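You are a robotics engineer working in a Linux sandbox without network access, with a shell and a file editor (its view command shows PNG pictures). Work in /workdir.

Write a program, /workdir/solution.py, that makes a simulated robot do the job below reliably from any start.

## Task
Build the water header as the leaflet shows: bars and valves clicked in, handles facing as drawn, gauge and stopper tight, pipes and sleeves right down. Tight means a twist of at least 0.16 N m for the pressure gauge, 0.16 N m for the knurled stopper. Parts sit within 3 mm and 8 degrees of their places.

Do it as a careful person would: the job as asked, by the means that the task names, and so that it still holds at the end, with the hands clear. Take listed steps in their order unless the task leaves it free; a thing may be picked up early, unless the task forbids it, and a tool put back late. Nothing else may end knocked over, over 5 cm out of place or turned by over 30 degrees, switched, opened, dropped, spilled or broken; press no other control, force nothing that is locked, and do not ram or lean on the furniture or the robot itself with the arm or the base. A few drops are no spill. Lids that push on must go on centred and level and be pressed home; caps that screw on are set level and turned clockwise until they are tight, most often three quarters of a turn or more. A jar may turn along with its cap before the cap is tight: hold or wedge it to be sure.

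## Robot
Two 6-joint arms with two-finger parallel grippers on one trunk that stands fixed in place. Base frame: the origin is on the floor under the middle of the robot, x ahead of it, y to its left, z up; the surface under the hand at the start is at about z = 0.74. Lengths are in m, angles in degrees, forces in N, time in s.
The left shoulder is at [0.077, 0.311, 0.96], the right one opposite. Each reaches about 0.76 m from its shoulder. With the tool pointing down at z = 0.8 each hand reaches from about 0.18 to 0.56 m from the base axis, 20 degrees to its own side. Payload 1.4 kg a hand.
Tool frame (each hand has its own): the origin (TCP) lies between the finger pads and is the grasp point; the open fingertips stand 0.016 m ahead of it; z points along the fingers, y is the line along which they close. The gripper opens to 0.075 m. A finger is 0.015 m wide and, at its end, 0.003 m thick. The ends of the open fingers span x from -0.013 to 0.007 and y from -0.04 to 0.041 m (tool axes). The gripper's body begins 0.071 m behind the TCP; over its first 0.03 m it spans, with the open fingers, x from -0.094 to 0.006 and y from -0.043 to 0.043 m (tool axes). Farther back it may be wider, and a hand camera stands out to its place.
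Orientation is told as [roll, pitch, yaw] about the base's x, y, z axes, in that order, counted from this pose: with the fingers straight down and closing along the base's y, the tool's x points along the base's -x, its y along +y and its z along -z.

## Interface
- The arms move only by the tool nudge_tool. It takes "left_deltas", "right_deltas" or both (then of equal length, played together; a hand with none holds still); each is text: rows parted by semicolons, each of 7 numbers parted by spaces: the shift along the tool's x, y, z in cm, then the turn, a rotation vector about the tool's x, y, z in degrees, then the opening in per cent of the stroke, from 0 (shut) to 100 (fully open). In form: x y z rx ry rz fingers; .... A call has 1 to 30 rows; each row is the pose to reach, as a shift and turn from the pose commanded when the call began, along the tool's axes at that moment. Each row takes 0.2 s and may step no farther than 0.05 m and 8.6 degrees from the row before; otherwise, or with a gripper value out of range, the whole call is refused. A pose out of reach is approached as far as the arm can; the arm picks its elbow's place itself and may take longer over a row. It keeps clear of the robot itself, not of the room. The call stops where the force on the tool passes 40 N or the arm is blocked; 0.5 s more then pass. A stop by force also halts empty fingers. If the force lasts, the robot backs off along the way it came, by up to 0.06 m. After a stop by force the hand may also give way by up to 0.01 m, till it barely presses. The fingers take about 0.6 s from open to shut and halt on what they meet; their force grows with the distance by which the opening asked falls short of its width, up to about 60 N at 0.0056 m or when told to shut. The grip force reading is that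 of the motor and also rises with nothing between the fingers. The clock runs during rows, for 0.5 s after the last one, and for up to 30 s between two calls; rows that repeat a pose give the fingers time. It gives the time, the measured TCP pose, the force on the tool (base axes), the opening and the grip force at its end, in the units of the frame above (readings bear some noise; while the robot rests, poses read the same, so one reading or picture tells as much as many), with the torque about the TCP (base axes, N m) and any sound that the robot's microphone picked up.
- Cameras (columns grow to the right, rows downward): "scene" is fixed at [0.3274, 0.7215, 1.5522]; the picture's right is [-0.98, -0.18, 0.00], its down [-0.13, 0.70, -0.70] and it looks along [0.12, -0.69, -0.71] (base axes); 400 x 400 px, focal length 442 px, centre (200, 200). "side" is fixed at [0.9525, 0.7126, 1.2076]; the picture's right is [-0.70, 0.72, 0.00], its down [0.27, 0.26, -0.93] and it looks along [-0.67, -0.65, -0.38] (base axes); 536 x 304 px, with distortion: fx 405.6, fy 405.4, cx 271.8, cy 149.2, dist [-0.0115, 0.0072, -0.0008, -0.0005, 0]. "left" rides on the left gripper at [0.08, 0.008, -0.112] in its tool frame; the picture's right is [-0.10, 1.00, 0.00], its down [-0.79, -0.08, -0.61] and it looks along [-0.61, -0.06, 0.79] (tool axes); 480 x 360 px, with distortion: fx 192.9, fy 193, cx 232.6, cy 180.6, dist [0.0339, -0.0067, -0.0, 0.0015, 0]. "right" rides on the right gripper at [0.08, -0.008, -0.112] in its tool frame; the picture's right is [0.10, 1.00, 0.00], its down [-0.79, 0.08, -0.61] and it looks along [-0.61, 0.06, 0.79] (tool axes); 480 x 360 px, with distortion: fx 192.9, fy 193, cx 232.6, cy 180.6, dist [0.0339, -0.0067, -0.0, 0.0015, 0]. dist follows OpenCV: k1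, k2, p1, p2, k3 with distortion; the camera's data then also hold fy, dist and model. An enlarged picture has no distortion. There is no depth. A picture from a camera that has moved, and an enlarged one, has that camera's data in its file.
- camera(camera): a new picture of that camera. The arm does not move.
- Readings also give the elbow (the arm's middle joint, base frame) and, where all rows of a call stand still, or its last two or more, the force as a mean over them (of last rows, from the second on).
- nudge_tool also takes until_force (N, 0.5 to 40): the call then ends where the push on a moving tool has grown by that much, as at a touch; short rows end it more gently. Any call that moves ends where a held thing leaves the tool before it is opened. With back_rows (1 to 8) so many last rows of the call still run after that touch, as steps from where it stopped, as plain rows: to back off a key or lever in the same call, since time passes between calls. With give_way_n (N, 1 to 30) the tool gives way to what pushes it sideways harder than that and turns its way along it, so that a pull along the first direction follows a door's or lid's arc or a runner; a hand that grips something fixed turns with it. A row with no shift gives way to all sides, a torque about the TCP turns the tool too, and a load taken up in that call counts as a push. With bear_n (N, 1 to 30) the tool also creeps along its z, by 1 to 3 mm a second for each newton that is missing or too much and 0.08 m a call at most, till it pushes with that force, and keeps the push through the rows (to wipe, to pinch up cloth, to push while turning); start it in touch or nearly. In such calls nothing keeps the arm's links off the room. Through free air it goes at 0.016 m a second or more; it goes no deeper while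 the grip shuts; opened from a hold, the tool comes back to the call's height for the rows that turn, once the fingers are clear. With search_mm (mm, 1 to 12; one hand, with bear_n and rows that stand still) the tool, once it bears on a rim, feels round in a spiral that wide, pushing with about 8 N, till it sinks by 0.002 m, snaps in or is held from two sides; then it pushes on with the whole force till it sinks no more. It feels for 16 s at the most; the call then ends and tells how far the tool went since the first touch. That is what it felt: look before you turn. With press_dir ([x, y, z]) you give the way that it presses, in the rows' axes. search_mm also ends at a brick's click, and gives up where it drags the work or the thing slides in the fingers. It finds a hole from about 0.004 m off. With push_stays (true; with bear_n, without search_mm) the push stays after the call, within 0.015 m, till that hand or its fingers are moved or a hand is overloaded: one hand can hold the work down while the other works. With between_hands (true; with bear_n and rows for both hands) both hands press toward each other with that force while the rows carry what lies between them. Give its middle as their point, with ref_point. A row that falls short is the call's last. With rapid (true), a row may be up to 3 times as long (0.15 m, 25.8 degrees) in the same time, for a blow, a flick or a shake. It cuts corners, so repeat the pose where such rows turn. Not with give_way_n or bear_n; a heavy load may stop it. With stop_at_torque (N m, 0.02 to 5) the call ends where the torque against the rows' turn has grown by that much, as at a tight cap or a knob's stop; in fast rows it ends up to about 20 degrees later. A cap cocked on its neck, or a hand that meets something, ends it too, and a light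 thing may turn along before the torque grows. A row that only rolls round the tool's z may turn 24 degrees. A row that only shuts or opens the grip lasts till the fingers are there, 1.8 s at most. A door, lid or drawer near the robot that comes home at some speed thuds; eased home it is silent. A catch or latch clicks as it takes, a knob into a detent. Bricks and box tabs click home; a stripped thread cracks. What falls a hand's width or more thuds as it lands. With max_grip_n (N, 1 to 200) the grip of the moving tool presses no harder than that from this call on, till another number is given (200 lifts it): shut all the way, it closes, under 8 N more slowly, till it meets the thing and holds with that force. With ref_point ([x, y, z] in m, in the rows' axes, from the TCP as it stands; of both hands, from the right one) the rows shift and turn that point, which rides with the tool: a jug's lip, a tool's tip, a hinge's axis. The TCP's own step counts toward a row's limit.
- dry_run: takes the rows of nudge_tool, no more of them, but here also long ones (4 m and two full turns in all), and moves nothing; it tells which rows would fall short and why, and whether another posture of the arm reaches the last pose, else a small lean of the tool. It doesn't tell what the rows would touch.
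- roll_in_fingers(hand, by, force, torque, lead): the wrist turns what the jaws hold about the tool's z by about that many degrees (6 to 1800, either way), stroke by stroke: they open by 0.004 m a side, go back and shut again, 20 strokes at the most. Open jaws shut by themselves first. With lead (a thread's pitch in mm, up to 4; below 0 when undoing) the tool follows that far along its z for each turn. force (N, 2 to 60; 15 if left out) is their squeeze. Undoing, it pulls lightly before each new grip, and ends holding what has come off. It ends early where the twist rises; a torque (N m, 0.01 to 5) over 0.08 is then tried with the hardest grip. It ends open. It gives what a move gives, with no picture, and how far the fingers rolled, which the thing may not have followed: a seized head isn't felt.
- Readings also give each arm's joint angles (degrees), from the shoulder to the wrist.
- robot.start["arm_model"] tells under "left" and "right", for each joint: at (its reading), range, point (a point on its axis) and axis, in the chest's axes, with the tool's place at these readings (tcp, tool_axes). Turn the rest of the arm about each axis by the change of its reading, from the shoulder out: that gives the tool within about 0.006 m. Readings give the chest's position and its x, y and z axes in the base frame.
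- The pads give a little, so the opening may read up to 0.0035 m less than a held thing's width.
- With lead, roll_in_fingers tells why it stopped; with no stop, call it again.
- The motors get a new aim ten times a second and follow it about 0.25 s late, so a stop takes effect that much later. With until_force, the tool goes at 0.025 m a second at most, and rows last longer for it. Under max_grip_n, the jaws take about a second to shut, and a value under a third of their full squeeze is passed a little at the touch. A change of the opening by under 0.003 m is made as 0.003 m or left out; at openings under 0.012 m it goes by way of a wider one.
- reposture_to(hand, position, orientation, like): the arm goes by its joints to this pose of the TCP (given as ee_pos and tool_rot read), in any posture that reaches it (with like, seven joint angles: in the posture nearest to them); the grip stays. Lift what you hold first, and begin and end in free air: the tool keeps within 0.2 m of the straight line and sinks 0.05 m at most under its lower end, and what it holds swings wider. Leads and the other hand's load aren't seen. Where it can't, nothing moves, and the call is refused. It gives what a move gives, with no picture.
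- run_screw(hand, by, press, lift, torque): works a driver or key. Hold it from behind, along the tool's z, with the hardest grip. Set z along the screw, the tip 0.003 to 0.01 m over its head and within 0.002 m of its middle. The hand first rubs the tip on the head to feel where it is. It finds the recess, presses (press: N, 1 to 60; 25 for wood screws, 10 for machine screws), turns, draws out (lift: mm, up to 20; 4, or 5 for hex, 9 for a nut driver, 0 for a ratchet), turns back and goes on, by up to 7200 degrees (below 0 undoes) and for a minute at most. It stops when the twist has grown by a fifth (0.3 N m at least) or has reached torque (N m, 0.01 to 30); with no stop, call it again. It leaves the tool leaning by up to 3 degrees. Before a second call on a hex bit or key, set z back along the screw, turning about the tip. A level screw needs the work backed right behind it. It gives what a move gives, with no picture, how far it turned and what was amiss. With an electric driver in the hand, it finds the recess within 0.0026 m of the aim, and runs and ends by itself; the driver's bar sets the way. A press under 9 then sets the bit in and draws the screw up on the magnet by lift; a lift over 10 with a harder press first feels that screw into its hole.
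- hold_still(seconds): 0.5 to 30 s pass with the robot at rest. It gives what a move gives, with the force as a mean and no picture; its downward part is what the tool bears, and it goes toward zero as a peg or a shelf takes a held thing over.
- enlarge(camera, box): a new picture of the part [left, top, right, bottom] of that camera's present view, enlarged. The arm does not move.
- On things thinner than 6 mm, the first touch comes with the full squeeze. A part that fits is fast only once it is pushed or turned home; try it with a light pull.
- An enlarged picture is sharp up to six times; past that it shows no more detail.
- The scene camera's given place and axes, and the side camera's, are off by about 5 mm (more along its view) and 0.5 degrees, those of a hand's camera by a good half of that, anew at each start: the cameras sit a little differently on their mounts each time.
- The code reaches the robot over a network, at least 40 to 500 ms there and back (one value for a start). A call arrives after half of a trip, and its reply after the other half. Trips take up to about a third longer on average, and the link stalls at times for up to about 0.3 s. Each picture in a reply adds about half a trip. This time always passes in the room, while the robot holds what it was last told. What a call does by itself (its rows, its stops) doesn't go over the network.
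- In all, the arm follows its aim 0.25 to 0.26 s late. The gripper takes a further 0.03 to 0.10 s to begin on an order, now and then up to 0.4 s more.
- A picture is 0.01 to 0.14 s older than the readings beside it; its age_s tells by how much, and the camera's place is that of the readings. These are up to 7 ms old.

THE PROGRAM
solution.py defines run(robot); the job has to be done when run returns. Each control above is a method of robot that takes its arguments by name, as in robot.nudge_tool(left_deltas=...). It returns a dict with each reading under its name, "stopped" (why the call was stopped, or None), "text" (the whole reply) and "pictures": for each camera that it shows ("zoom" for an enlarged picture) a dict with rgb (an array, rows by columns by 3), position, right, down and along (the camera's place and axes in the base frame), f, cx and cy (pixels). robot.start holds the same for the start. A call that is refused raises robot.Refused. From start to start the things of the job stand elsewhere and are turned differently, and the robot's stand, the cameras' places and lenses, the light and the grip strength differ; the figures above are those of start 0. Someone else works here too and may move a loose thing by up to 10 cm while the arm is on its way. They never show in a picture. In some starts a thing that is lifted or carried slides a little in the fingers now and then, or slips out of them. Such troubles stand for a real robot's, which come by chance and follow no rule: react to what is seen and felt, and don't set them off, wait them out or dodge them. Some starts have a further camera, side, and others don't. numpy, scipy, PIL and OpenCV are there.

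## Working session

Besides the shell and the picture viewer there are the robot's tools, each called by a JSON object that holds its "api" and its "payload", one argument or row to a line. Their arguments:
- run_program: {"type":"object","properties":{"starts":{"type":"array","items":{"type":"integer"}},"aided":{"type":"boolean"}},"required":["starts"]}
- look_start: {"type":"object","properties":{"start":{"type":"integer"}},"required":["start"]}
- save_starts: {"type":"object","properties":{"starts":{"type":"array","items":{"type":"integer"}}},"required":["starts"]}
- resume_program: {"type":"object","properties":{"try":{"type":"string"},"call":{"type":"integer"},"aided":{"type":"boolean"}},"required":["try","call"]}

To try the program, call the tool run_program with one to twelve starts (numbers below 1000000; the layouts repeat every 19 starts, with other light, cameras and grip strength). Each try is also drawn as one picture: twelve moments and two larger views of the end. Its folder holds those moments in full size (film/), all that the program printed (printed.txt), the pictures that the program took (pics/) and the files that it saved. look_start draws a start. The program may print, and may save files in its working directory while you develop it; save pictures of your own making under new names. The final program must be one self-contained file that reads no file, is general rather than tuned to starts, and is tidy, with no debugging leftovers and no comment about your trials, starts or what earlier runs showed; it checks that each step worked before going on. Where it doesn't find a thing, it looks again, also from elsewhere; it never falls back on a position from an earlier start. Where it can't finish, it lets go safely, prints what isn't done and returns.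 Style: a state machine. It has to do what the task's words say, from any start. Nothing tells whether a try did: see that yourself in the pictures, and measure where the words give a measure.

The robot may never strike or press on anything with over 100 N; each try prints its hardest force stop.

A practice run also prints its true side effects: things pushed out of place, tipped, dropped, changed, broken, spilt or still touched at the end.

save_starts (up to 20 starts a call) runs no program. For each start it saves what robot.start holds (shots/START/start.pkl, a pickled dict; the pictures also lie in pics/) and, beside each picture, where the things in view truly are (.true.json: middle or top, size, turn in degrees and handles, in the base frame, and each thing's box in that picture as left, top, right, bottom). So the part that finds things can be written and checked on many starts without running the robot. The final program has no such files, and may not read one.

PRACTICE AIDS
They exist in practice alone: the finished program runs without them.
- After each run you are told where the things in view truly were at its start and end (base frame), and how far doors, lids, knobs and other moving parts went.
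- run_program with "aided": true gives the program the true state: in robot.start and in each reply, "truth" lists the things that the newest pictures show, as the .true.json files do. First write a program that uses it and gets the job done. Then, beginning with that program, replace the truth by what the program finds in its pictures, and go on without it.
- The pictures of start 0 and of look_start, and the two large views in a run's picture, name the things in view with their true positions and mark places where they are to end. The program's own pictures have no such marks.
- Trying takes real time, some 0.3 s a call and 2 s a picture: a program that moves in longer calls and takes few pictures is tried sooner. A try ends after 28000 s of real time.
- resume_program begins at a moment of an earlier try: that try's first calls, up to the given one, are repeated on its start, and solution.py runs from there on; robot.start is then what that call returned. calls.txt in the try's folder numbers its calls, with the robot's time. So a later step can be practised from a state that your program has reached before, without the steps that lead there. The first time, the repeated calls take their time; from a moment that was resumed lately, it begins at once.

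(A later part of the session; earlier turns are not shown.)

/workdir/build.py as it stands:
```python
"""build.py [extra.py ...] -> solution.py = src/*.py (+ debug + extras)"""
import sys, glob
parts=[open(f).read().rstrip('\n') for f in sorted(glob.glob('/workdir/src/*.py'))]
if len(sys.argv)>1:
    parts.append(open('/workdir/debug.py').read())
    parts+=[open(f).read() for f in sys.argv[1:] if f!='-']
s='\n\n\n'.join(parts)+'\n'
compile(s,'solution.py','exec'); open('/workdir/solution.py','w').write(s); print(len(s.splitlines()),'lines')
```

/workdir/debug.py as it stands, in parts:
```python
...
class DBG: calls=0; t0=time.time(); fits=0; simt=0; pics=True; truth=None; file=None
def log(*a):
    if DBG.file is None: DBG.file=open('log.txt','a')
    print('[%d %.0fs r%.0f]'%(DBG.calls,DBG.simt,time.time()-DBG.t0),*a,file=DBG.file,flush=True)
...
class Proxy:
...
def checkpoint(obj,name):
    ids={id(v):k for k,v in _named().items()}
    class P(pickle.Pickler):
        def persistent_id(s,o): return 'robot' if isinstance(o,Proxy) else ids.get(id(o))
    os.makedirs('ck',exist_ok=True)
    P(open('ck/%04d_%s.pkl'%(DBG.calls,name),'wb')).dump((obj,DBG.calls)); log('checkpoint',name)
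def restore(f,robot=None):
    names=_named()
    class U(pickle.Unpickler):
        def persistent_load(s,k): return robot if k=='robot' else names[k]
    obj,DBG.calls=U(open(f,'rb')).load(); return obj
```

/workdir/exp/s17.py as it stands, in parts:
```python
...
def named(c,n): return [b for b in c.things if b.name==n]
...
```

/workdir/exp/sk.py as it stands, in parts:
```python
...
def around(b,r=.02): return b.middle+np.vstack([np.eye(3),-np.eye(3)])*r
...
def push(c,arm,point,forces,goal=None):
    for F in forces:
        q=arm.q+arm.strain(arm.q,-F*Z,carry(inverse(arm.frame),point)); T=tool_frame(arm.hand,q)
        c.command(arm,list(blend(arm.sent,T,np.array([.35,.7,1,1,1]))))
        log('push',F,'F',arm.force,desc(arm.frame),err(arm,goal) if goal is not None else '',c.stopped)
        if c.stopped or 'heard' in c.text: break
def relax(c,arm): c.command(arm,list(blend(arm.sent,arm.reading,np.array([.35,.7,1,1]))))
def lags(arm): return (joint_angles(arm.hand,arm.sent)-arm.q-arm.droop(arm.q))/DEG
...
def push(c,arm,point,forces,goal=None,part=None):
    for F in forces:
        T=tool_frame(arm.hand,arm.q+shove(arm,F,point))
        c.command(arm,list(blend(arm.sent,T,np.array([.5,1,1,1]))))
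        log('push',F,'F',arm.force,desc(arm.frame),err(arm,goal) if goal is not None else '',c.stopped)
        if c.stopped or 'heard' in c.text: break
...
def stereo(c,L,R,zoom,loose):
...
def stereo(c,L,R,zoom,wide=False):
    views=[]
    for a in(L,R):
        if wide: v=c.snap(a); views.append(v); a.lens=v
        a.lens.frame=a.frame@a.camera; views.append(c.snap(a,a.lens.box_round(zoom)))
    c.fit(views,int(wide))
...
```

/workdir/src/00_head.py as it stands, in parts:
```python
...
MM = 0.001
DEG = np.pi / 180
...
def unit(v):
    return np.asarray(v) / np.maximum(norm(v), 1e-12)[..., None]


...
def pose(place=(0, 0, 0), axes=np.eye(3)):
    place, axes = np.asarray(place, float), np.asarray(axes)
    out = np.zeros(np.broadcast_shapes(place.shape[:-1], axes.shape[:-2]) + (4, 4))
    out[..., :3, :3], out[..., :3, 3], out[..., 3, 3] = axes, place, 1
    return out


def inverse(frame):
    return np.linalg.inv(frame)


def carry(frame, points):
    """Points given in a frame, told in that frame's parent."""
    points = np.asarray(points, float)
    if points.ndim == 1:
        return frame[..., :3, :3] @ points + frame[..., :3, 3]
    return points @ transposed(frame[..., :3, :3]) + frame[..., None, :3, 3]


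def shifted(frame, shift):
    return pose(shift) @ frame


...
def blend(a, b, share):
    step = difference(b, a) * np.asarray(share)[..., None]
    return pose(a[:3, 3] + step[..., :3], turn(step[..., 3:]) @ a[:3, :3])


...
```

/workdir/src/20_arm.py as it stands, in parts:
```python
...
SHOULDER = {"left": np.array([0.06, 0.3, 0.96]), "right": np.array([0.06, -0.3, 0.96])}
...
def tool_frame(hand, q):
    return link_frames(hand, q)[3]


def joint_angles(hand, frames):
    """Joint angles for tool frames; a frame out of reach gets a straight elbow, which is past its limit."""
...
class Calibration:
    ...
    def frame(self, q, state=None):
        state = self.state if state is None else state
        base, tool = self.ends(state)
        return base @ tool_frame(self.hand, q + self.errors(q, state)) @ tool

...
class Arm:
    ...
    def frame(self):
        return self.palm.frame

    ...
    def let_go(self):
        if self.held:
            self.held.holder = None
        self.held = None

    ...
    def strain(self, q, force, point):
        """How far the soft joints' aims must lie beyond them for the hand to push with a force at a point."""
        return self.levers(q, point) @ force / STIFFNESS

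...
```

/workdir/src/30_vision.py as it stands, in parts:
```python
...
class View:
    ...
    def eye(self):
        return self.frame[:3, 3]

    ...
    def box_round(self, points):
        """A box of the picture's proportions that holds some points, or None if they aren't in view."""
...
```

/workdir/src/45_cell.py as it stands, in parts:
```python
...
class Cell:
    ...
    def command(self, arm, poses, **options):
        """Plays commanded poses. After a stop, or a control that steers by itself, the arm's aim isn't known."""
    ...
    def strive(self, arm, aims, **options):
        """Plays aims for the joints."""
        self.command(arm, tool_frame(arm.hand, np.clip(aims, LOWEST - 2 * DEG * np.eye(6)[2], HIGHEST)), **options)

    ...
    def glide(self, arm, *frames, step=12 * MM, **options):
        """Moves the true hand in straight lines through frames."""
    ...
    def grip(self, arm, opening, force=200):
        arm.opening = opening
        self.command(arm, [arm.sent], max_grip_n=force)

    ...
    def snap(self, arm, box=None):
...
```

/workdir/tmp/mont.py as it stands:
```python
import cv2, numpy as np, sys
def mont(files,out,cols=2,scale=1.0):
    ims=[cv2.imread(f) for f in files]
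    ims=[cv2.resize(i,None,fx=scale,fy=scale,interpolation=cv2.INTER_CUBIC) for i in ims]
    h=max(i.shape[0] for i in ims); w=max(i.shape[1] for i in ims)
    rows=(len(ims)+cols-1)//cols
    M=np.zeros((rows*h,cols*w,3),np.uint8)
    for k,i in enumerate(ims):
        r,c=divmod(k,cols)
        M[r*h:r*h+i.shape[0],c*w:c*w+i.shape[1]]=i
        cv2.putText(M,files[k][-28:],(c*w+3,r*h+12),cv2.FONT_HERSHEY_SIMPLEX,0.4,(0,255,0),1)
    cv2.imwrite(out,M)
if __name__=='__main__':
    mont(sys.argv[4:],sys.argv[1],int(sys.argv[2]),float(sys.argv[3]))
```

View /workdir/tmp/m.png

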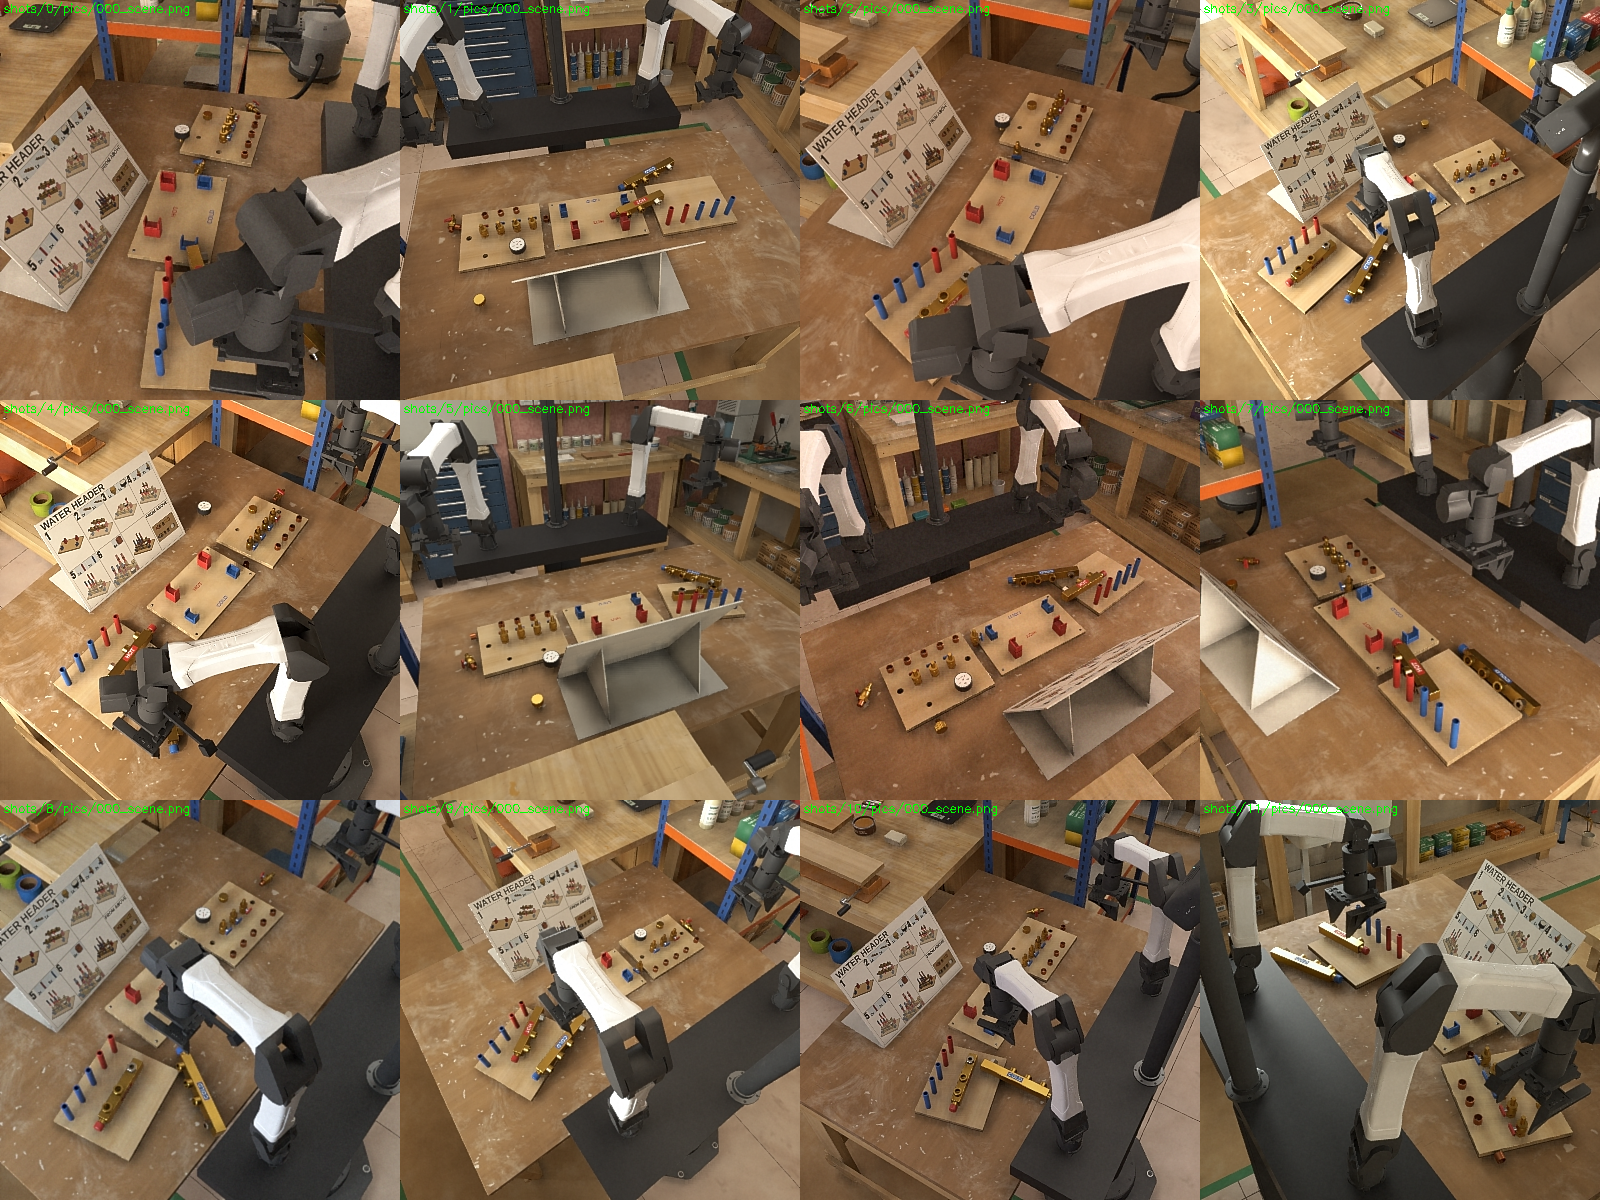

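```bash
cd /workdir && ls runs/022_start17/pics | tail; python tmp/mont.py tmp/m.png 2 1.6 $(ls runs/022_start17/pics/*.png | tail -4)
```

```text
287_zoom.json
287_zoom.png
293_zoom.json
293_zoom.png
294_zoom.json
294_zoom.png
296_zoom.json
296_zoom.png
297_zoom.json
297_zoom.png
```

View /workdir/tmp/m.png

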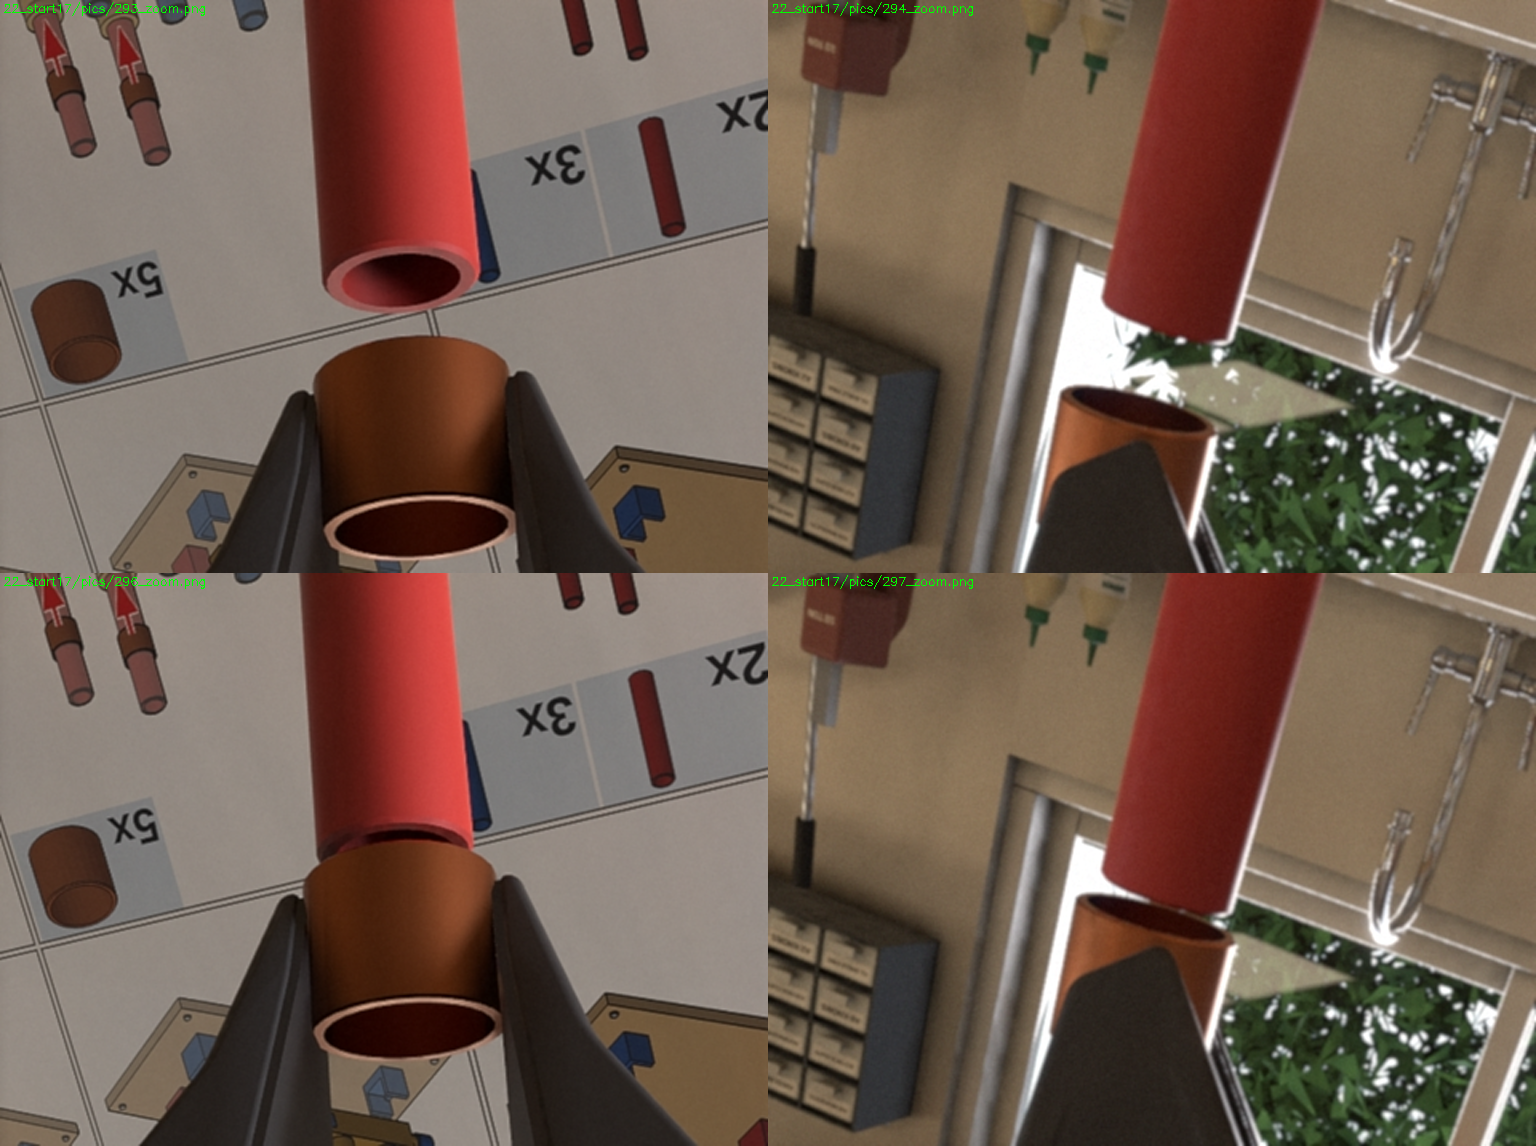

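```bash
cd /workdir && cat > exp/e12.py <<'EOF'
def run(robot):
    robot=Proxy(robot)
    c=restore('/workdir/runs/022_start17/ck/0253_sleevedropped.pkl',robot); L,R=c.arms
    s=L.held; p=named(c,'red pipe stub')[1]; mouth=p.frame@pose([0,0,.08]); zoom=carry(mouth,np.vstack([np.eye(3),-np.eye(3)])*.025)
    def e(): return (inverse(p.frame@pose([0,0,.08]))@s.frame)[:3,3]/MM
    for F in (2,4,6,8):
        push(c,L,s.middle,[F]); stereo(c,L,R,zoom); log('seen',e(),lags(L))
        if e()[2]<-3: break
    checkpoint(c,'pushed')
    if e()[2]>-3:
        for k in range(6):
            base=joint_angles('left',L.sent); d=np.zeros(6); d[[0,3][k%2]]=[.7,1.7][k%2]*DEG*(1+k*.1)
            c.strive(L,np.array([base+d,base,base-d,base,base])); stereo(c,L,R,zoom); log('wiggled',k,e(),lags(L))
            if e()[2]<-3: break
    checkpoint(c,'wiggled')
EOF
python build.py exp/s17.py exp/sk.py exp/e12.py
```

```text
1413 lines
```

{"api": "resume_program", "payload": {
  "try": "022_start17",
  "call": 253,
  "aided": true
}}

```text
start 17: the program ran to its end; ended at 316 s after 30 calls; force stops 0; side effects: mf ring4 is still touched; picture: runs/023_start17/film.png
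truly, at the start (base frame, m): blue pipe stub middle [0.524, 0.539, 0.796], turned -82.0 degrees; copper sleeve middle [0.389, -0.329, 0.764], turned -91.0 degrees; blue pipe stub middle [0.53, 0.49, 0.796], turned -82.0 degrees; copper sleeve middle [0.391, -0.279, 0.764], turned -91.0 degrees; blue pipe stub middle [0.537, 0.44, 0.796], turned -82.0 degrees; copper sleeve middle [0.392, -0.229, 0.764], turned -91.0 degrees; red pipe stub middle [0.543, 0.391, 0.796], turned -82.0 degrees; copper sleeve middle [0.393, -0.179, 0.764], turned -91.0 degrees; red pipe stub middle [0.55, 0.341, 0.796], turned -82.0 degrees; copper sleeve middle [0.394, -0.129, 0.764], turned -91.0 degrees; cold water bar middle [0.389, 0.289, 0.77], turned 75.0 degrees; blue handled valve middle [0.463, -0.131, 0.778], turned -91.0 degrees; blue handled valve middle [0.462, -0.181, 0.778], turned -91.0 degrees; blue handled valve middle [0.461, -0.231, 0.778], turned -91.0 degrees; hot water bar middle [0.462, 0.431, 0.777], turned -82.0 degrees; red handled valve middle [0.459, -0.281, 0.778], turned -91.0 degrees
truly, at the end (base frame, m): blue pipe stub middle [0.523, 0.539, 0.796], turned -82.0 degrees; copper sleeve middle [0.389, -0.329, 0.764], turned -91.0 degrees; blue pipe stub middle [0.53, 0.49, 0.796], turned -82.0 degrees; copper sleeve middle [0.39, -0.279, 0.764], turned -91.0 degrees; blue pipe stub middle [0.537, 0.44, 0.796], turned -82.0 degrees; copper sleeve middle [0.392, -0.229, 0.764], turned -91.0 degrees; red pipe stub middle [0.543, 0.391, 0.796], turned -82.0 degrees; copper sleeve middle [0.393, -0.179, 0.764], turned -91.0 degrees; red pipe stub middle [0.604, 0.144, 0.898], turned -91.0 degrees; copper sleeve middle [0.604, 0.144, 0.946], turned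 -70.0 degrees; cold water bar middle [0.39, 0.289, 0.77], turned 77.0 degrees; blue handled valve middle [0.463, -0.131, 0.778], turned -91.0 degrees; blue handled valve middle [0.462, -0.181, 0.778], turned -91.0 degrees; blue handled valve middle [0.461, -0.231, 0.778], turned -91.0 degrees; hot water bar middle [0.602, 0.098, 0.803], turned -90.0 degrees; red handled valve middle [0.596, 0.145, 0.844], turned -93.0 degrees
```

```bash
cd /workdir && ./L 023 200; python tmp/mont.py tmp/m.png 2 1.4 $(ls runs/023_start17/pics/*.png | tail -2)
```

```text
[254 297s r110] push 2 F [ 6.1 -1.1  2.6] at [591.8 148.2 957.2] az -21 tilt 36  None
[256 297s r111]    fit l [-0.1 -0.   0.3] mm [ 0.  -0.1 -0. ] deg held 0.95 r [-0.  -0.3 -0.2] mm [-0.  0. -0.] deg sup 0.96/109 0.96/76 0.0s
[256 297s r111] seen [-1.14  0.1  -0.34] [-0.01  0.82  0.32  1.06 -0.05 -0.02]
[257 299s r114] push 4 F [-1.2 -0.2  2.1] at [594.3 147.4 956.9] az -20 tilt 37  None
[259 299s r115]    fit l [-0.9  0.2  0.5] mm [ 0. -0. -0.] deg held 0.96 r [-1.1  1.1 -0.4] mm [-0.  -0.   0.1] deg sup 0.97/110 0.92/67 0.0s
[259 299s r115] seen [-0.43 -0.13 -0.74] [ 0.01  1.53  0.73  3.26 -0.09 -0.03]
[260 301s r117] push 6 F [ 2.5 -0.5  6.1] at [592.9 146.9 956.8] az -20 tilt 36  None
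[262 301s r119]    fit l [0.4 0.8 0.5] mm [ 0.  -0.1  0. ] deg held 0.94 r [-0.1  0.3 -0.5] mm [-0.  -0.1  0. ] deg sup 0.96/110 0.94/64 0.0s
[262 301s r119] seen [-0.7  -0.1  -1.32] [ 0.1   2.24  1.6   3.63 -0.12  0.  ]
[263 303s r121] push 8 F [ 0.8 -0.9  7.6] at [592.9 147.6 955.5] az -20 tilt 36  None
[265 303s r123]    fit l [0.1 0.2 0.4] mm [-0. -0. -0.] deg held 0.95 r [-0.1  0.2 -0.5] mm [-0.  -0.1  0. ] deg sup 0.97/108 0.94/64 0.0s
[265 303s r123] seen [-0.81 -0.06 -1.71] [-0.03  3.06  2.    4.88 -0.23 -0.06]
[265 303s r123] checkpoint pushed
[268 305s r127]    fit l [-0.   0.2  0.1] mm [-0.  -0.1 -0. ] deg held 0.94 r [-0.1  0.1 -0.1] mm [-0.  -0.1  0. ] deg sup 0.96/108 0.94/64 0.0s
[268 305s r127] wiggled 0 [-0.84 -0.08 -1.77] [-0.    3.04  2.    4.88 -0.22 -0.05]
[271 307s r131]    fit l [-0.7 -0.2  0.2] mm [-0.  -0.1  0. ] deg held 0.94 r [-0.5  0.5 -0.2] mm [-0.  -0.1  0. ] deg sup 0.96/108 0.94/64 0.0s
[271 307s r131] wiggled 1 [-0.59 -0.14 -1.94] [-0.09  3.09  1.82  5.23 -0.24 -0.07]
[274 309s r136]    fit l [-0.3  0.   0.2] mm [-0.  -0.1 -0. ] deg held 0.94 r [-0.4  0.4 -0.2] mm [-0.  -0.1  0. ] deg sup 0.96/108 0.94/64 0.0s
[274 309s r136] wiggled 2 [-0.56 -0.18 -2.03] [-0.05  3.16  1.66  5.44 -0.17 -0.08]
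[277 311s r140]    fit l [-0.4  0.4  0.3] mm [ 0.  -0.1  0. ] deg held 0.94 r [-0.4  0.7 -0.2] mm [-0.  -0.1  0.1] deg sup 0.96/108 0.91/64 0.0s
[277 311s r140] wiggled 3 [-0.29 -0.29 -2.24] [-0.01  3.36  1.14  6.07 -0.21 -0.06]
[280 313s r144]    fit l [0.1 0.3 0.1] mm [-0.  -0.1  0. ] deg held 0.94 r [-0.4  0.3 -0.1] mm [-0.  -0.1  0. ] deg sup 0.96/108 0.93/64 0.0s
[280 313s r144] wiggled 4 [-0.41 -0.25 -2.11] [ 0.03  3.34  1.16  6.04 -0.18 -0.05]
[283 315s r148]    fit l [ 1.  -0.  -0.1] mm [-0.1 -0.1  0. ] deg held 0.94 r [ 1.  -0.8  0.1] mm [-0.  -0.1 -0.1] deg sup 0.96/107 0.94/64 0.0s
[283 315s r148] wiggled 5 [-1.11 -0.01 -1.8 ] [ 0.05  3.25  1.56  5.25 -0.14 -0.03]
[283 315s r148] checkpoint wiggled
```

View /workdir/tmp/m.png

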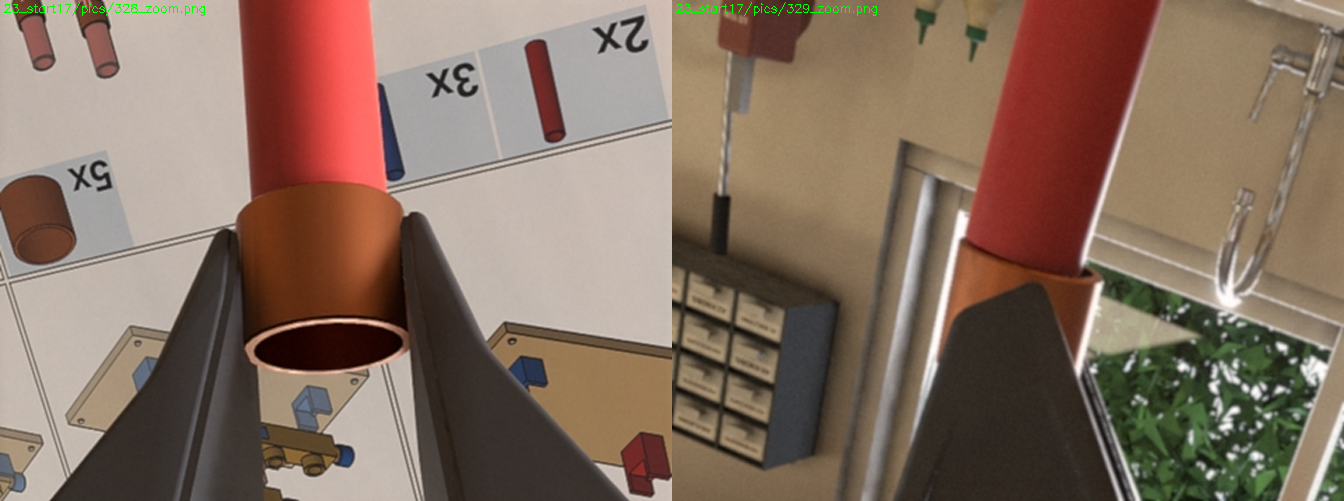

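```bash
cd /workdir && cat > exp/e12.py <<'EOF'
def run(robot):
    robot=Proxy(robot)
    c=restore('/workdir/runs/022_start17/ck/0253_sleevedropped.pkl',robot); L,R=c.arms
    s=L.held; p=named(c,'red pipe stub')[1]; mouth=p.frame@pose([0,0,.08]); zoom=carry(mouth,np.vstack([np.eye(3),-np.eye(3)])*.025)
    def e(): return (inverse(p.frame@pose([0,0,.08]))@s.frame)[:3,3]/MM
    def tr(): log([(t['name'],t['centre'],t['size']) for t in DBG.truth if t['centre'][2]>.83])
    out=unit((s.middle-SHOULDER['left'])*[1,1,0]); P=carry(inverse(L.frame),s.middle)
    for F,r in ((2,1),(3,1),(3,1.5),(4,1.5),(6,1),(9,.6),(12,.5),(15,.4),(18,.4)):
        T=tool_frame('left',L.q+L.strain(L.q,F*(r*out-Z),P)); c.command(L,list(blend(L.sent,T,np.array([.5,1,1,1]))))
        stereo(c,L,R,zoom); log('seen',F,r,e(),lags(L),p.frame[:3,2],c.stopped); tr()
        if e()[2]<-25: break
    checkpoint(c,'pushed')
EOF
python build.py exp/s17.py exp/sk.py exp/e12.py
```

```text
1410 lines
```

{"api": "resume_program", "payload": {
  "try": "022_start17",
  "call": 253,
  "aided": true
}}

```text
start 17: the program ran to its end; ended at 309 s after 21 calls; force stops 0; side effects: mf ring4 is still touched; mf ring4 does not stay where it was left; picture: runs/024_start17/film.png
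truly, at the start (base frame, m): blue pipe stub middle [0.524, 0.539, 0.796], turned -82.0 degrees; copper sleeve middle [0.389, -0.329, 0.764], turned -91.0 degrees; blue pipe stub middle [0.53, 0.49, 0.796], turned -82.0 degrees; copper sleeve middle [0.391, -0.279, 0.764], turned -91.0 degrees; blue pipe stub middle [0.537, 0.44, 0.796], turned -82.0 degrees; copper sleeve middle [0.392, -0.229, 0.764], turned -91.0 degrees; red pipe stub middle [0.543, 0.391, 0.796], turned -82.0 degrees; copper sleeve middle [0.393, -0.179, 0.764], turned -91.0 degrees; red pipe stub middle [0.55, 0.341, 0.796], turned -82.0 degrees; copper sleeve middle [0.394, -0.129, 0.764], turned -91.0 degrees; cold water bar middle [0.389, 0.289, 0.77], turned 75.0 degrees; blue handled valve middle [0.463, -0.131, 0.778], turned -91.0 degrees; blue handled valve middle [0.462, -0.181, 0.778], turned -91.0 degrees; blue handled valve middle [0.461, -0.231, 0.778], turned -91.0 degrees; hot water bar middle [0.462, 0.431, 0.777], turned -82.0 degrees; red handled valve middle [0.459, -0.281, 0.778], turned -91.0 degrees
truly, at the end (base frame, m): blue pipe stub middle [0.523, 0.539, 0.796], turned -82.0 degrees; copper sleeve middle [0.389, -0.329, 0.764], turned -91.0 degrees; blue pipe stub middle [0.53, 0.49, 0.796], turned -82.0 degrees; copper sleeve middle [0.39, -0.279, 0.764], turned -91.0 degrees; blue pipe stub middle [0.537, 0.44, 0.796], turned -82.0 degrees; copper sleeve middle [0.392, -0.229, 0.764], turned -91.0 degrees; red pipe stub middle [0.543, 0.391, 0.796], turned -82.0 degrees; copper sleeve middle [0.393, -0.179, 0.764], turned -91.0 degrees; red pipe stub middle [0.603, 0.145, 0.898], turned -91.0 degrees; copper sleeve middle [0.622, 0.139, 0.9], turned -70.0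 degrees; cold water bar middle [0.39, 0.289, 0.77], turned 77.0 degrees; blue handled valve middle [0.463, -0.131, 0.778], turned -91.0 degrees; blue handled valve middle [0.462, -0.181, 0.778], turned -91.0 degrees; blue handled valve middle [0.461, -0.231, 0.778], turned -91.0 degrees; hot water bar middle [0.602, 0.098, 0.803], turned -90.0 degrees; red handled valve middle [0.596, 0.145, 0.844], turned -93.0 degrees
```

```bash
cd /workdir && ./L 024 330 | grep -v fit; python tmp/mont.py tmp/m.png 6 .55 $(ls runs/024_start17/pics/*.png | tail -18)
```

```text
[256 297s r4] seen 2 1 [ 4.6  -1.36  4.38] [-0.09  0.82  0.37 -0.38 -0.11  0.05] [-0.02  0.    1.  ] None
[256 297s r4] [('red pipe stub', [0.603, 0.145, 0.898], [0.016, 0.016, 0.08]), ('copper sleeve', [0.608, 0.143, 0.951], [0.02, 0.02, 0.016]), ('red handled valve', [0.596, 0.145, 0.844], [0.029, 0.036, 0.068])]
[259 299s r8] seen 3 1 [ 8.66 -2.49  6.2 ] [ 0.05  1.15  0.38 -0.89 -0.04  0.09] [-0.02  0.    1.  ] None
[259 299s r8] [('red pipe stub', [0.603, 0.145, 0.898], [0.016, 0.016, 0.08]), ('copper sleeve', [0.612, 0.142, 0.952], [0.02, 0.02, 0.016]), ('red handled valve', [0.596, 0.145, 0.844], [0.029, 0.036, 0.068])]
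[262 301s r12] seen 3 1.5 [20.16 -5.65 12.46] [ 0.08  1.16  0.25 -0.79 -0.12  0.12] [-0.02 -0.    1.  ] None
[262 301s r12] [('red pipe stub', [0.603, 0.145, 0.898], [0.016, 0.016, 0.08]), ('copper sleeve', [0.623, 0.139, 0.959], [0.02, 0.02, 0.016]), ('red handled valve', [0.596, 0.145, 0.844], [0.029, 0.036, 0.068])]
[265 303s r15] seen 4 1.5 [35.22 -9.85 21.79] [-0.01  1.68  0.17 -0.4  -0.16  0.18] [-0.02 -0.    1.  ] None
[265 303s r15] [('red pipe stub', [0.603, 0.145, 0.898], [0.016, 0.016, 0.08]), ('copper sleeve', [0.637, 0.135, 0.968], [0.02, 0.02, 0.016]), ('red handled valve', [0.596, 0.145, 0.844], [0.029, 0.036, 0.068])]
[268 305s r19] seen 6 1 [ 40.03 -11.25  22.18] [-0.01  2.43  0.42 -0.37 -0.22  0.12] [-0.02 -0.    1.  ] None
[268 305s r19] [('red pipe stub', [0.603, 0.145, 0.898], [0.016, 0.016, 0.08]), ('copper sleeve', [0.642, 0.134, 0.968], [0.02, 0.02, 0.016]), ('red handled valve', [0.596, 0.145, 0.844], [0.029, 0.036, 0.068])]
[271 306s r23] seen 9 0.6 [34.52 -9.75 -2.55] [ 0.    2.42  0.3   1.18 -0.28  0.04] [-0.02 -0.    1.  ] None
[271 306s r23] [('red pipe stub', [0.603, 0.145, 0.898], [0.016, 0.016, 0.08]), ('copper sleeve', [0.637, 0.135, 0.944], [0.02, 0.02, 0.016]), ('red handled valve', [0.596, 0.145, 0.844], [0.029, 0.036, 0.068])]
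[274 308s r26] seen 12 0.5 [ 19.31  -5.71 -45.99] [-0.08  2.24  0.25  0.94 -0.34  0.07] [-0.02 -0.    1.  ] None
[274 308s r26] [('red pipe stub', [0.603, 0.145, 0.898], [0.016, 0.016, 0.08]), ('copper sleeve', [0.622, 0.139, 0.9], [0.02, 0.02, 0.016]), ('red handled valve', [0.596, 0.145, 0.844], [0.029, 0.036, 0.068])]
[274 308s r26] checkpoint pushed
```

View /workdir/tmp/m.png

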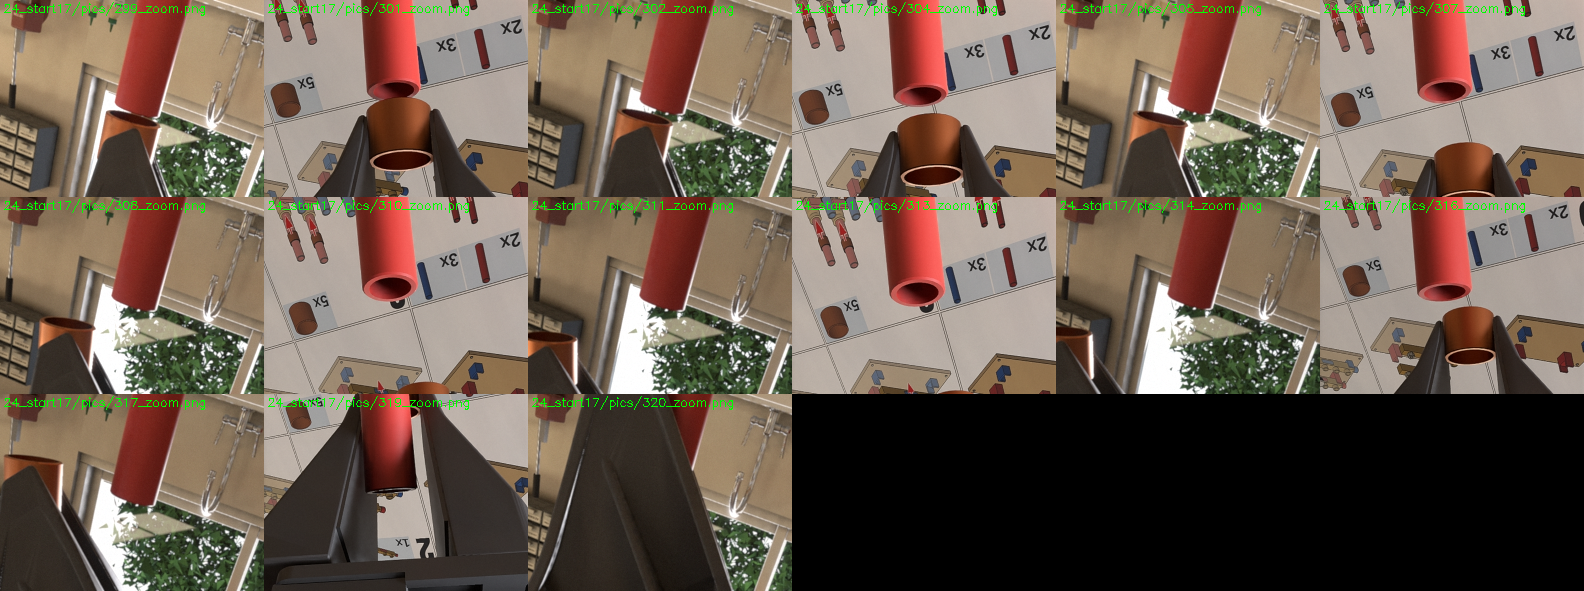

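```bash
cd /workdir && sed -i 's/for F,r in .*/for F,r in ((3,.1),(5,.1),(7,.1),(9,.1),(11,.1),(13,.15),(15,.2),(18,.25),(21,.3)):/' exp/e12.py && python build.py exp/s17.py exp/sk.py exp/e12.py
```

```text
1410 lines
```

{"api": "resume_program", "payload": {
  "try": "022_start17",
  "call": 253,
  "aided": true
}}

```text
start 17: the program ran to its end; ended at 309 s after 21 calls; force stops 0; side effects: mf ring4 is still touched; picture: runs/025_start17/film.png
truly, at the start (base frame, m): blue pipe stub middle [0.524, 0.539, 0.796], turned -82.0 degrees; copper sleeve middle [0.389, -0.329, 0.764], turned -91.0 degrees; blue pipe stub middle [0.53, 0.49, 0.796], turned -82.0 degrees; copper sleeve middle [0.391, -0.279, 0.764], turned -91.0 degrees; blue pipe stub middle [0.537, 0.44, 0.796], turned -82.0 degrees; copper sleeve middle [0.392, -0.229, 0.764], turned -91.0 degrees; red pipe stub middle [0.543, 0.391, 0.796], turned -82.0 degrees; copper sleeve middle [0.393, -0.179, 0.764], turned -91.0 degrees; red pipe stub middle [0.55, 0.341, 0.796], turned -82.0 degrees; copper sleeve middle [0.394, -0.129, 0.764], turned -91.0 degrees; cold water bar middle [0.389, 0.289, 0.77], turned 75.0 degrees; blue handled valve middle [0.463, -0.131, 0.778], turned -91.0 degrees; blue handled valve middle [0.462, -0.181, 0.778], turned -91.0 degrees; blue handled valve middle [0.461, -0.231, 0.778], turned -91.0 degrees; hot water bar middle [0.462, 0.431, 0.777], turned -82.0 degrees; red handled valve middle [0.459, -0.281, 0.778], turned -91.0 degrees
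truly, at the end (base frame, m): blue pipe stub middle [0.523, 0.539, 0.796], turned -82.0 degrees; copper sleeve middle [0.389, -0.329, 0.764], turned -91.0 degrees; blue pipe stub middle [0.53, 0.49, 0.796], turned -82.0 degrees; copper sleeve middle [0.39, -0.279, 0.764], turned -91.0 degrees; blue pipe stub middle [0.537, 0.44, 0.796], turned -82.0 degrees; copper sleeve middle [0.392, -0.229, 0.764], turned -91.0 degrees; red pipe stub middle [0.543, 0.391, 0.796], turned -82.0 degrees; copper sleeve middle [0.393, -0.179, 0.764], turned -91.0 degrees; red pipe stub middle [0.597, 0.145, 0.898], turned -100.0 degrees; copper sleeve middle [0.596, 0.146, 0.908], turned -70.0 degrees; cold water bar middle [0.39, 0.289, 0.77], turned 77.0 degrees; blue handled valve middle [0.463, -0.131, 0.778], turned -91.0 degrees; blue handled valve middle [0.462, -0.181, 0.778], turned -91.0 degrees; blue handled valve middle [0.461, -0.231, 0.778], turned -91.0 degrees; hot water bar middle [0.602, 0.098, 0.803], turned -90.0 degrees; red handled valve middle [0.595, 0.145, 0.844], turned -92.0 degrees
```

```bash
cd /workdir && ./L 025 330 | grep -v "fit\|stub"; python tmp/mont.py tmp/m.png 6 .55 $(ls runs/025_start17/pics/*.png | tail -18)
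```

```text
[256 297s r5] seen 3 0.1 [-1.11  0.09 -0.7 ] [-0.    1.13  0.64  1.27 -0.11 -0.02] [-0.02  0.    1.  ] None
[259 299s r9] seen 5 0.1 [-0.74 -0.04 -1.12] [ 0.01  1.93  0.92  2.94 -0.08  0.01] [-0.02  0.    1.  ] None
[262 301s r14] seen 7 0.1 [-0.68 -0.12 -1.49] [ 0.06  2.66  1.59  3.55 -0.17 -0.02] [-0.02 -0.    1.  ] None
[265 303s r19] seen 9 0.1 [-0.78 -0.08 -1.74] [-0.03  3.42  2.14  4.31 -0.26  0.  ] [-0.02 -0.    1.  ] None
[268 305s r24] seen 11 0.1 [-0.41 -0.22 -2.09] [ 0.    4.18  2.47  5.71 -0.23 -0.04] [-0.02 -0.    1.  ] None
[271 306s r29] seen 13 0.15 [ 0.15 -0.43 -2.41] [-0.02  5.03  2.84  5.84 -0.24 -0.01] [-0.02 -0.    1.  ] None
[274 308s r34] seen 15 0.2 [-10.95   2.11 -38.8 ] [-0.06  3.22  1.4   4.88 -0.4  -0.01] [-0.02 -0.    1.  ] None
[274 308s r34] checkpoint pushed
```

View /workdir/tmp/m.png

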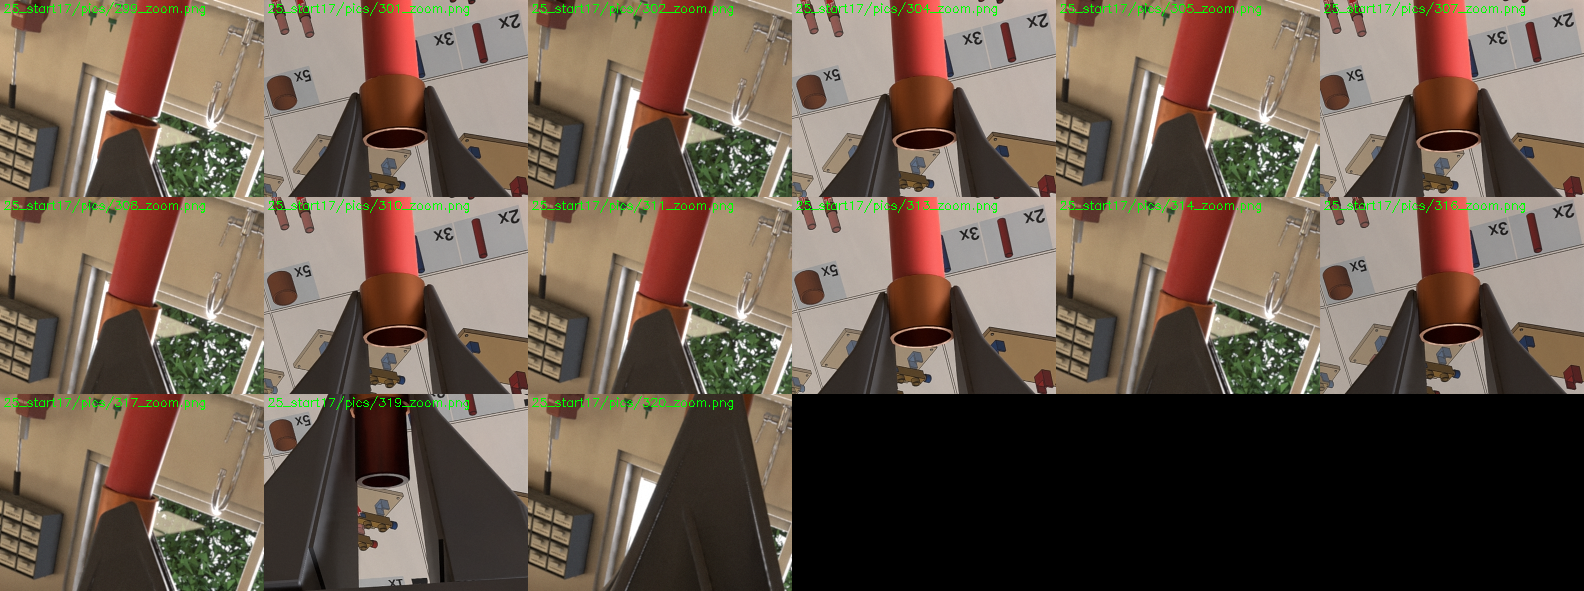

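```bash
cd /workdir && cat > exp/e13.py <<'EOF'
def run(robot):
    robot=Proxy(robot)
    c=restore('/workdir/runs/025_start17/ck/0274_pushed.pkl',robot); L,R=c.arms
    s=L.held; p=named(c,'red pipe stub')[1]; v=named(c,'red handled valve')[0]; zoom=around(p,.06)
    def tr(n): robot.camera(camera='scene'); log(n,[(t['name'],t['centre'],t['size']) for t in DBG.truth if t['centre'][2]>.83])
    def shot():
        for a in(L,R):
            w=c.snap(a); c.snap(a,w.box_round(zoom))
    shot(); tr('loaded'); relax(c,L); shot(); tr('relaxed')
    c.grip(L,L.width+.008); L.let_go(); robot.hold_still(seconds=1); shot(); tr('open')
    c.glide(L,shifted(L.frame,.07*Z)); shot(); tr('away')
    checkpoint(c,'away')
EOF
python build.py exp/s17.py exp/sk.py exp/e13.py
```

```text
1410 lines
```

{"api": "resume_program", "payload": {
  "try": "025_start17",
  "call": 274,
  "aided": true
}}

```text
start 17: the program ran to its end; ended at 319 s after 24 calls; force stops 0; side effects: none; picture: runs/026_start17/film.png
truly, at the start (base frame, m): blue pipe stub middle [0.524, 0.539, 0.796], turned -82.0 degrees; copper sleeve middle [0.389, -0.329, 0.764], turned -91.0 degrees; blue pipe stub middle [0.53, 0.49, 0.796], turned -82.0 degrees; copper sleeve middle [0.391, -0.279, 0.764], turned -91.0 degrees; blue pipe stub middle [0.537, 0.44, 0.796], turned -82.0 degrees; copper sleeve middle [0.392, -0.229, 0.764], turned -91.0 degrees; red pipe stub middle [0.543, 0.391, 0.796], turned -82.0 degrees; copper sleeve middle [0.393, -0.179, 0.764], turned -91.0 degrees; red pipe stub middle [0.55, 0.341, 0.796], turned -82.0 degrees; copper sleeve middle [0.394, -0.129, 0.764], turned -91.0 degrees; cold water bar middle [0.389, 0.289, 0.77], turned 75.0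 degrees; blue handled valve middle [0.463, -0.131, 0.778], turned -91.0 degrees; blue handled valve middle [0.462, -0.181, 0.778], turned -91.0 degrees; blue handled valve middle [0.461, -0.231, 0.778], turned -91.0 degrees; hot water bar middle [0.462, 0.431, 0.777], turned -82.0 degrees; red handled valve middle [0.459, -0.281, 0.778], turned -91.0 degrees
truly, at the end (base frame, m): blue pipe stub middle [0.523, 0.539, 0.796], turned -82.0 degrees; copper sleeve middle [0.389, -0.329, 0.764], turned -91.0 degrees; blue pipe stub middle [0.53, 0.49, 0.796], turned -82.0 degrees; copper sleeve middle [0.39, -0.279, 0.764], turned -91.0 degrees; blue pipe stub middle [0.537, 0.44, 0.796], turned -82.0 degrees; copper sleeve middle [0.392, -0.229, 0.764], turned -91.0 degrees; red pipe stub middle [0.543, 0.391, 0.796], turned -82.0 degrees; copper sleeve middle [0.393, -0.179, 0.764], turned -91.0 degrees; red pipe stub middle [0.598, 0.145, 0.898], turned -100.0 degrees; copper sleeve middle [0.599, 0.145, 0.866], turned -71.0 degrees; cold water bar middle [0.39, 0.289, 0.77], turned 77.0 degrees; blue handled valve middle [0.463, -0.131, 0.778], turned -91.0 degrees; blue handled valve middle [0.462, -0.181, 0.778], turned -91.0 degrees; blue handled valve middle [0.461, -0.231, 0.778], turned -91.0 degrees; hot water bar middle [0.602, 0.098, 0.803], turned -90.0 degrees; red handled valve middle [0.595, 0.145, 0.844], turned -92.0 degrees
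```

```bash
cd /workdir && ./L 026 330 | grep -v "fit"; python tmp/mont.py tmp/m.png 4 .85 $(ls runs/026_start17/pics/*zoom.png | tail -8)
```

```text
[279 0s r36] loaded [('red pipe stub', [0.597, 0.145, 0.898], [0.016, 0.016, 0.08]), ('copper sleeve', [0.596, 0.146, 0.908], [0.02, 0.02, 0.016]), ('red handled valve', [0.595, 0.145, 0.844], [0.029, 0.036, 0.068])]
[285 311s r44] relaxed [('red pipe stub', [0.599, 0.145, 0.898], [0.016, 0.016, 0.08]), ('copper sleeve', [0.597, 0.146, 0.907], [0.02, 0.02, 0.016]), ('red handled valve', [0.595, 0.145, 0.844], [0.029, 0.036, 0.068])]
[287 315s r47]    call hold_still right {'seconds': 1} F [-4.0, -1.6, 1.9] w 0.0367 | 
[292 315s r51] open [('red pipe stub', [0.598, 0.145, 0.898], [0.016, 0.016, 0.08]), ('copper sleeve', [0.599, 0.145, 0.866], [0.02, 0.02, 0.016]), ('red handled valve', [0.595, 0.145, 0.844], [0.029, 0.036, 0.068])]
[298 318s r56] away [('red pipe stub', [0.598, 0.145, 0.898], [0.016, 0.016, 0.08]), ('copper sleeve', [0.599, 0.145, 0.866], [0.02, 0.02, 0.016]), ('red handled valve', [0.595, 0.145, 0.844], [0.029, 0.036, 0.068])]
[298 318s r56] checkpoint away
```

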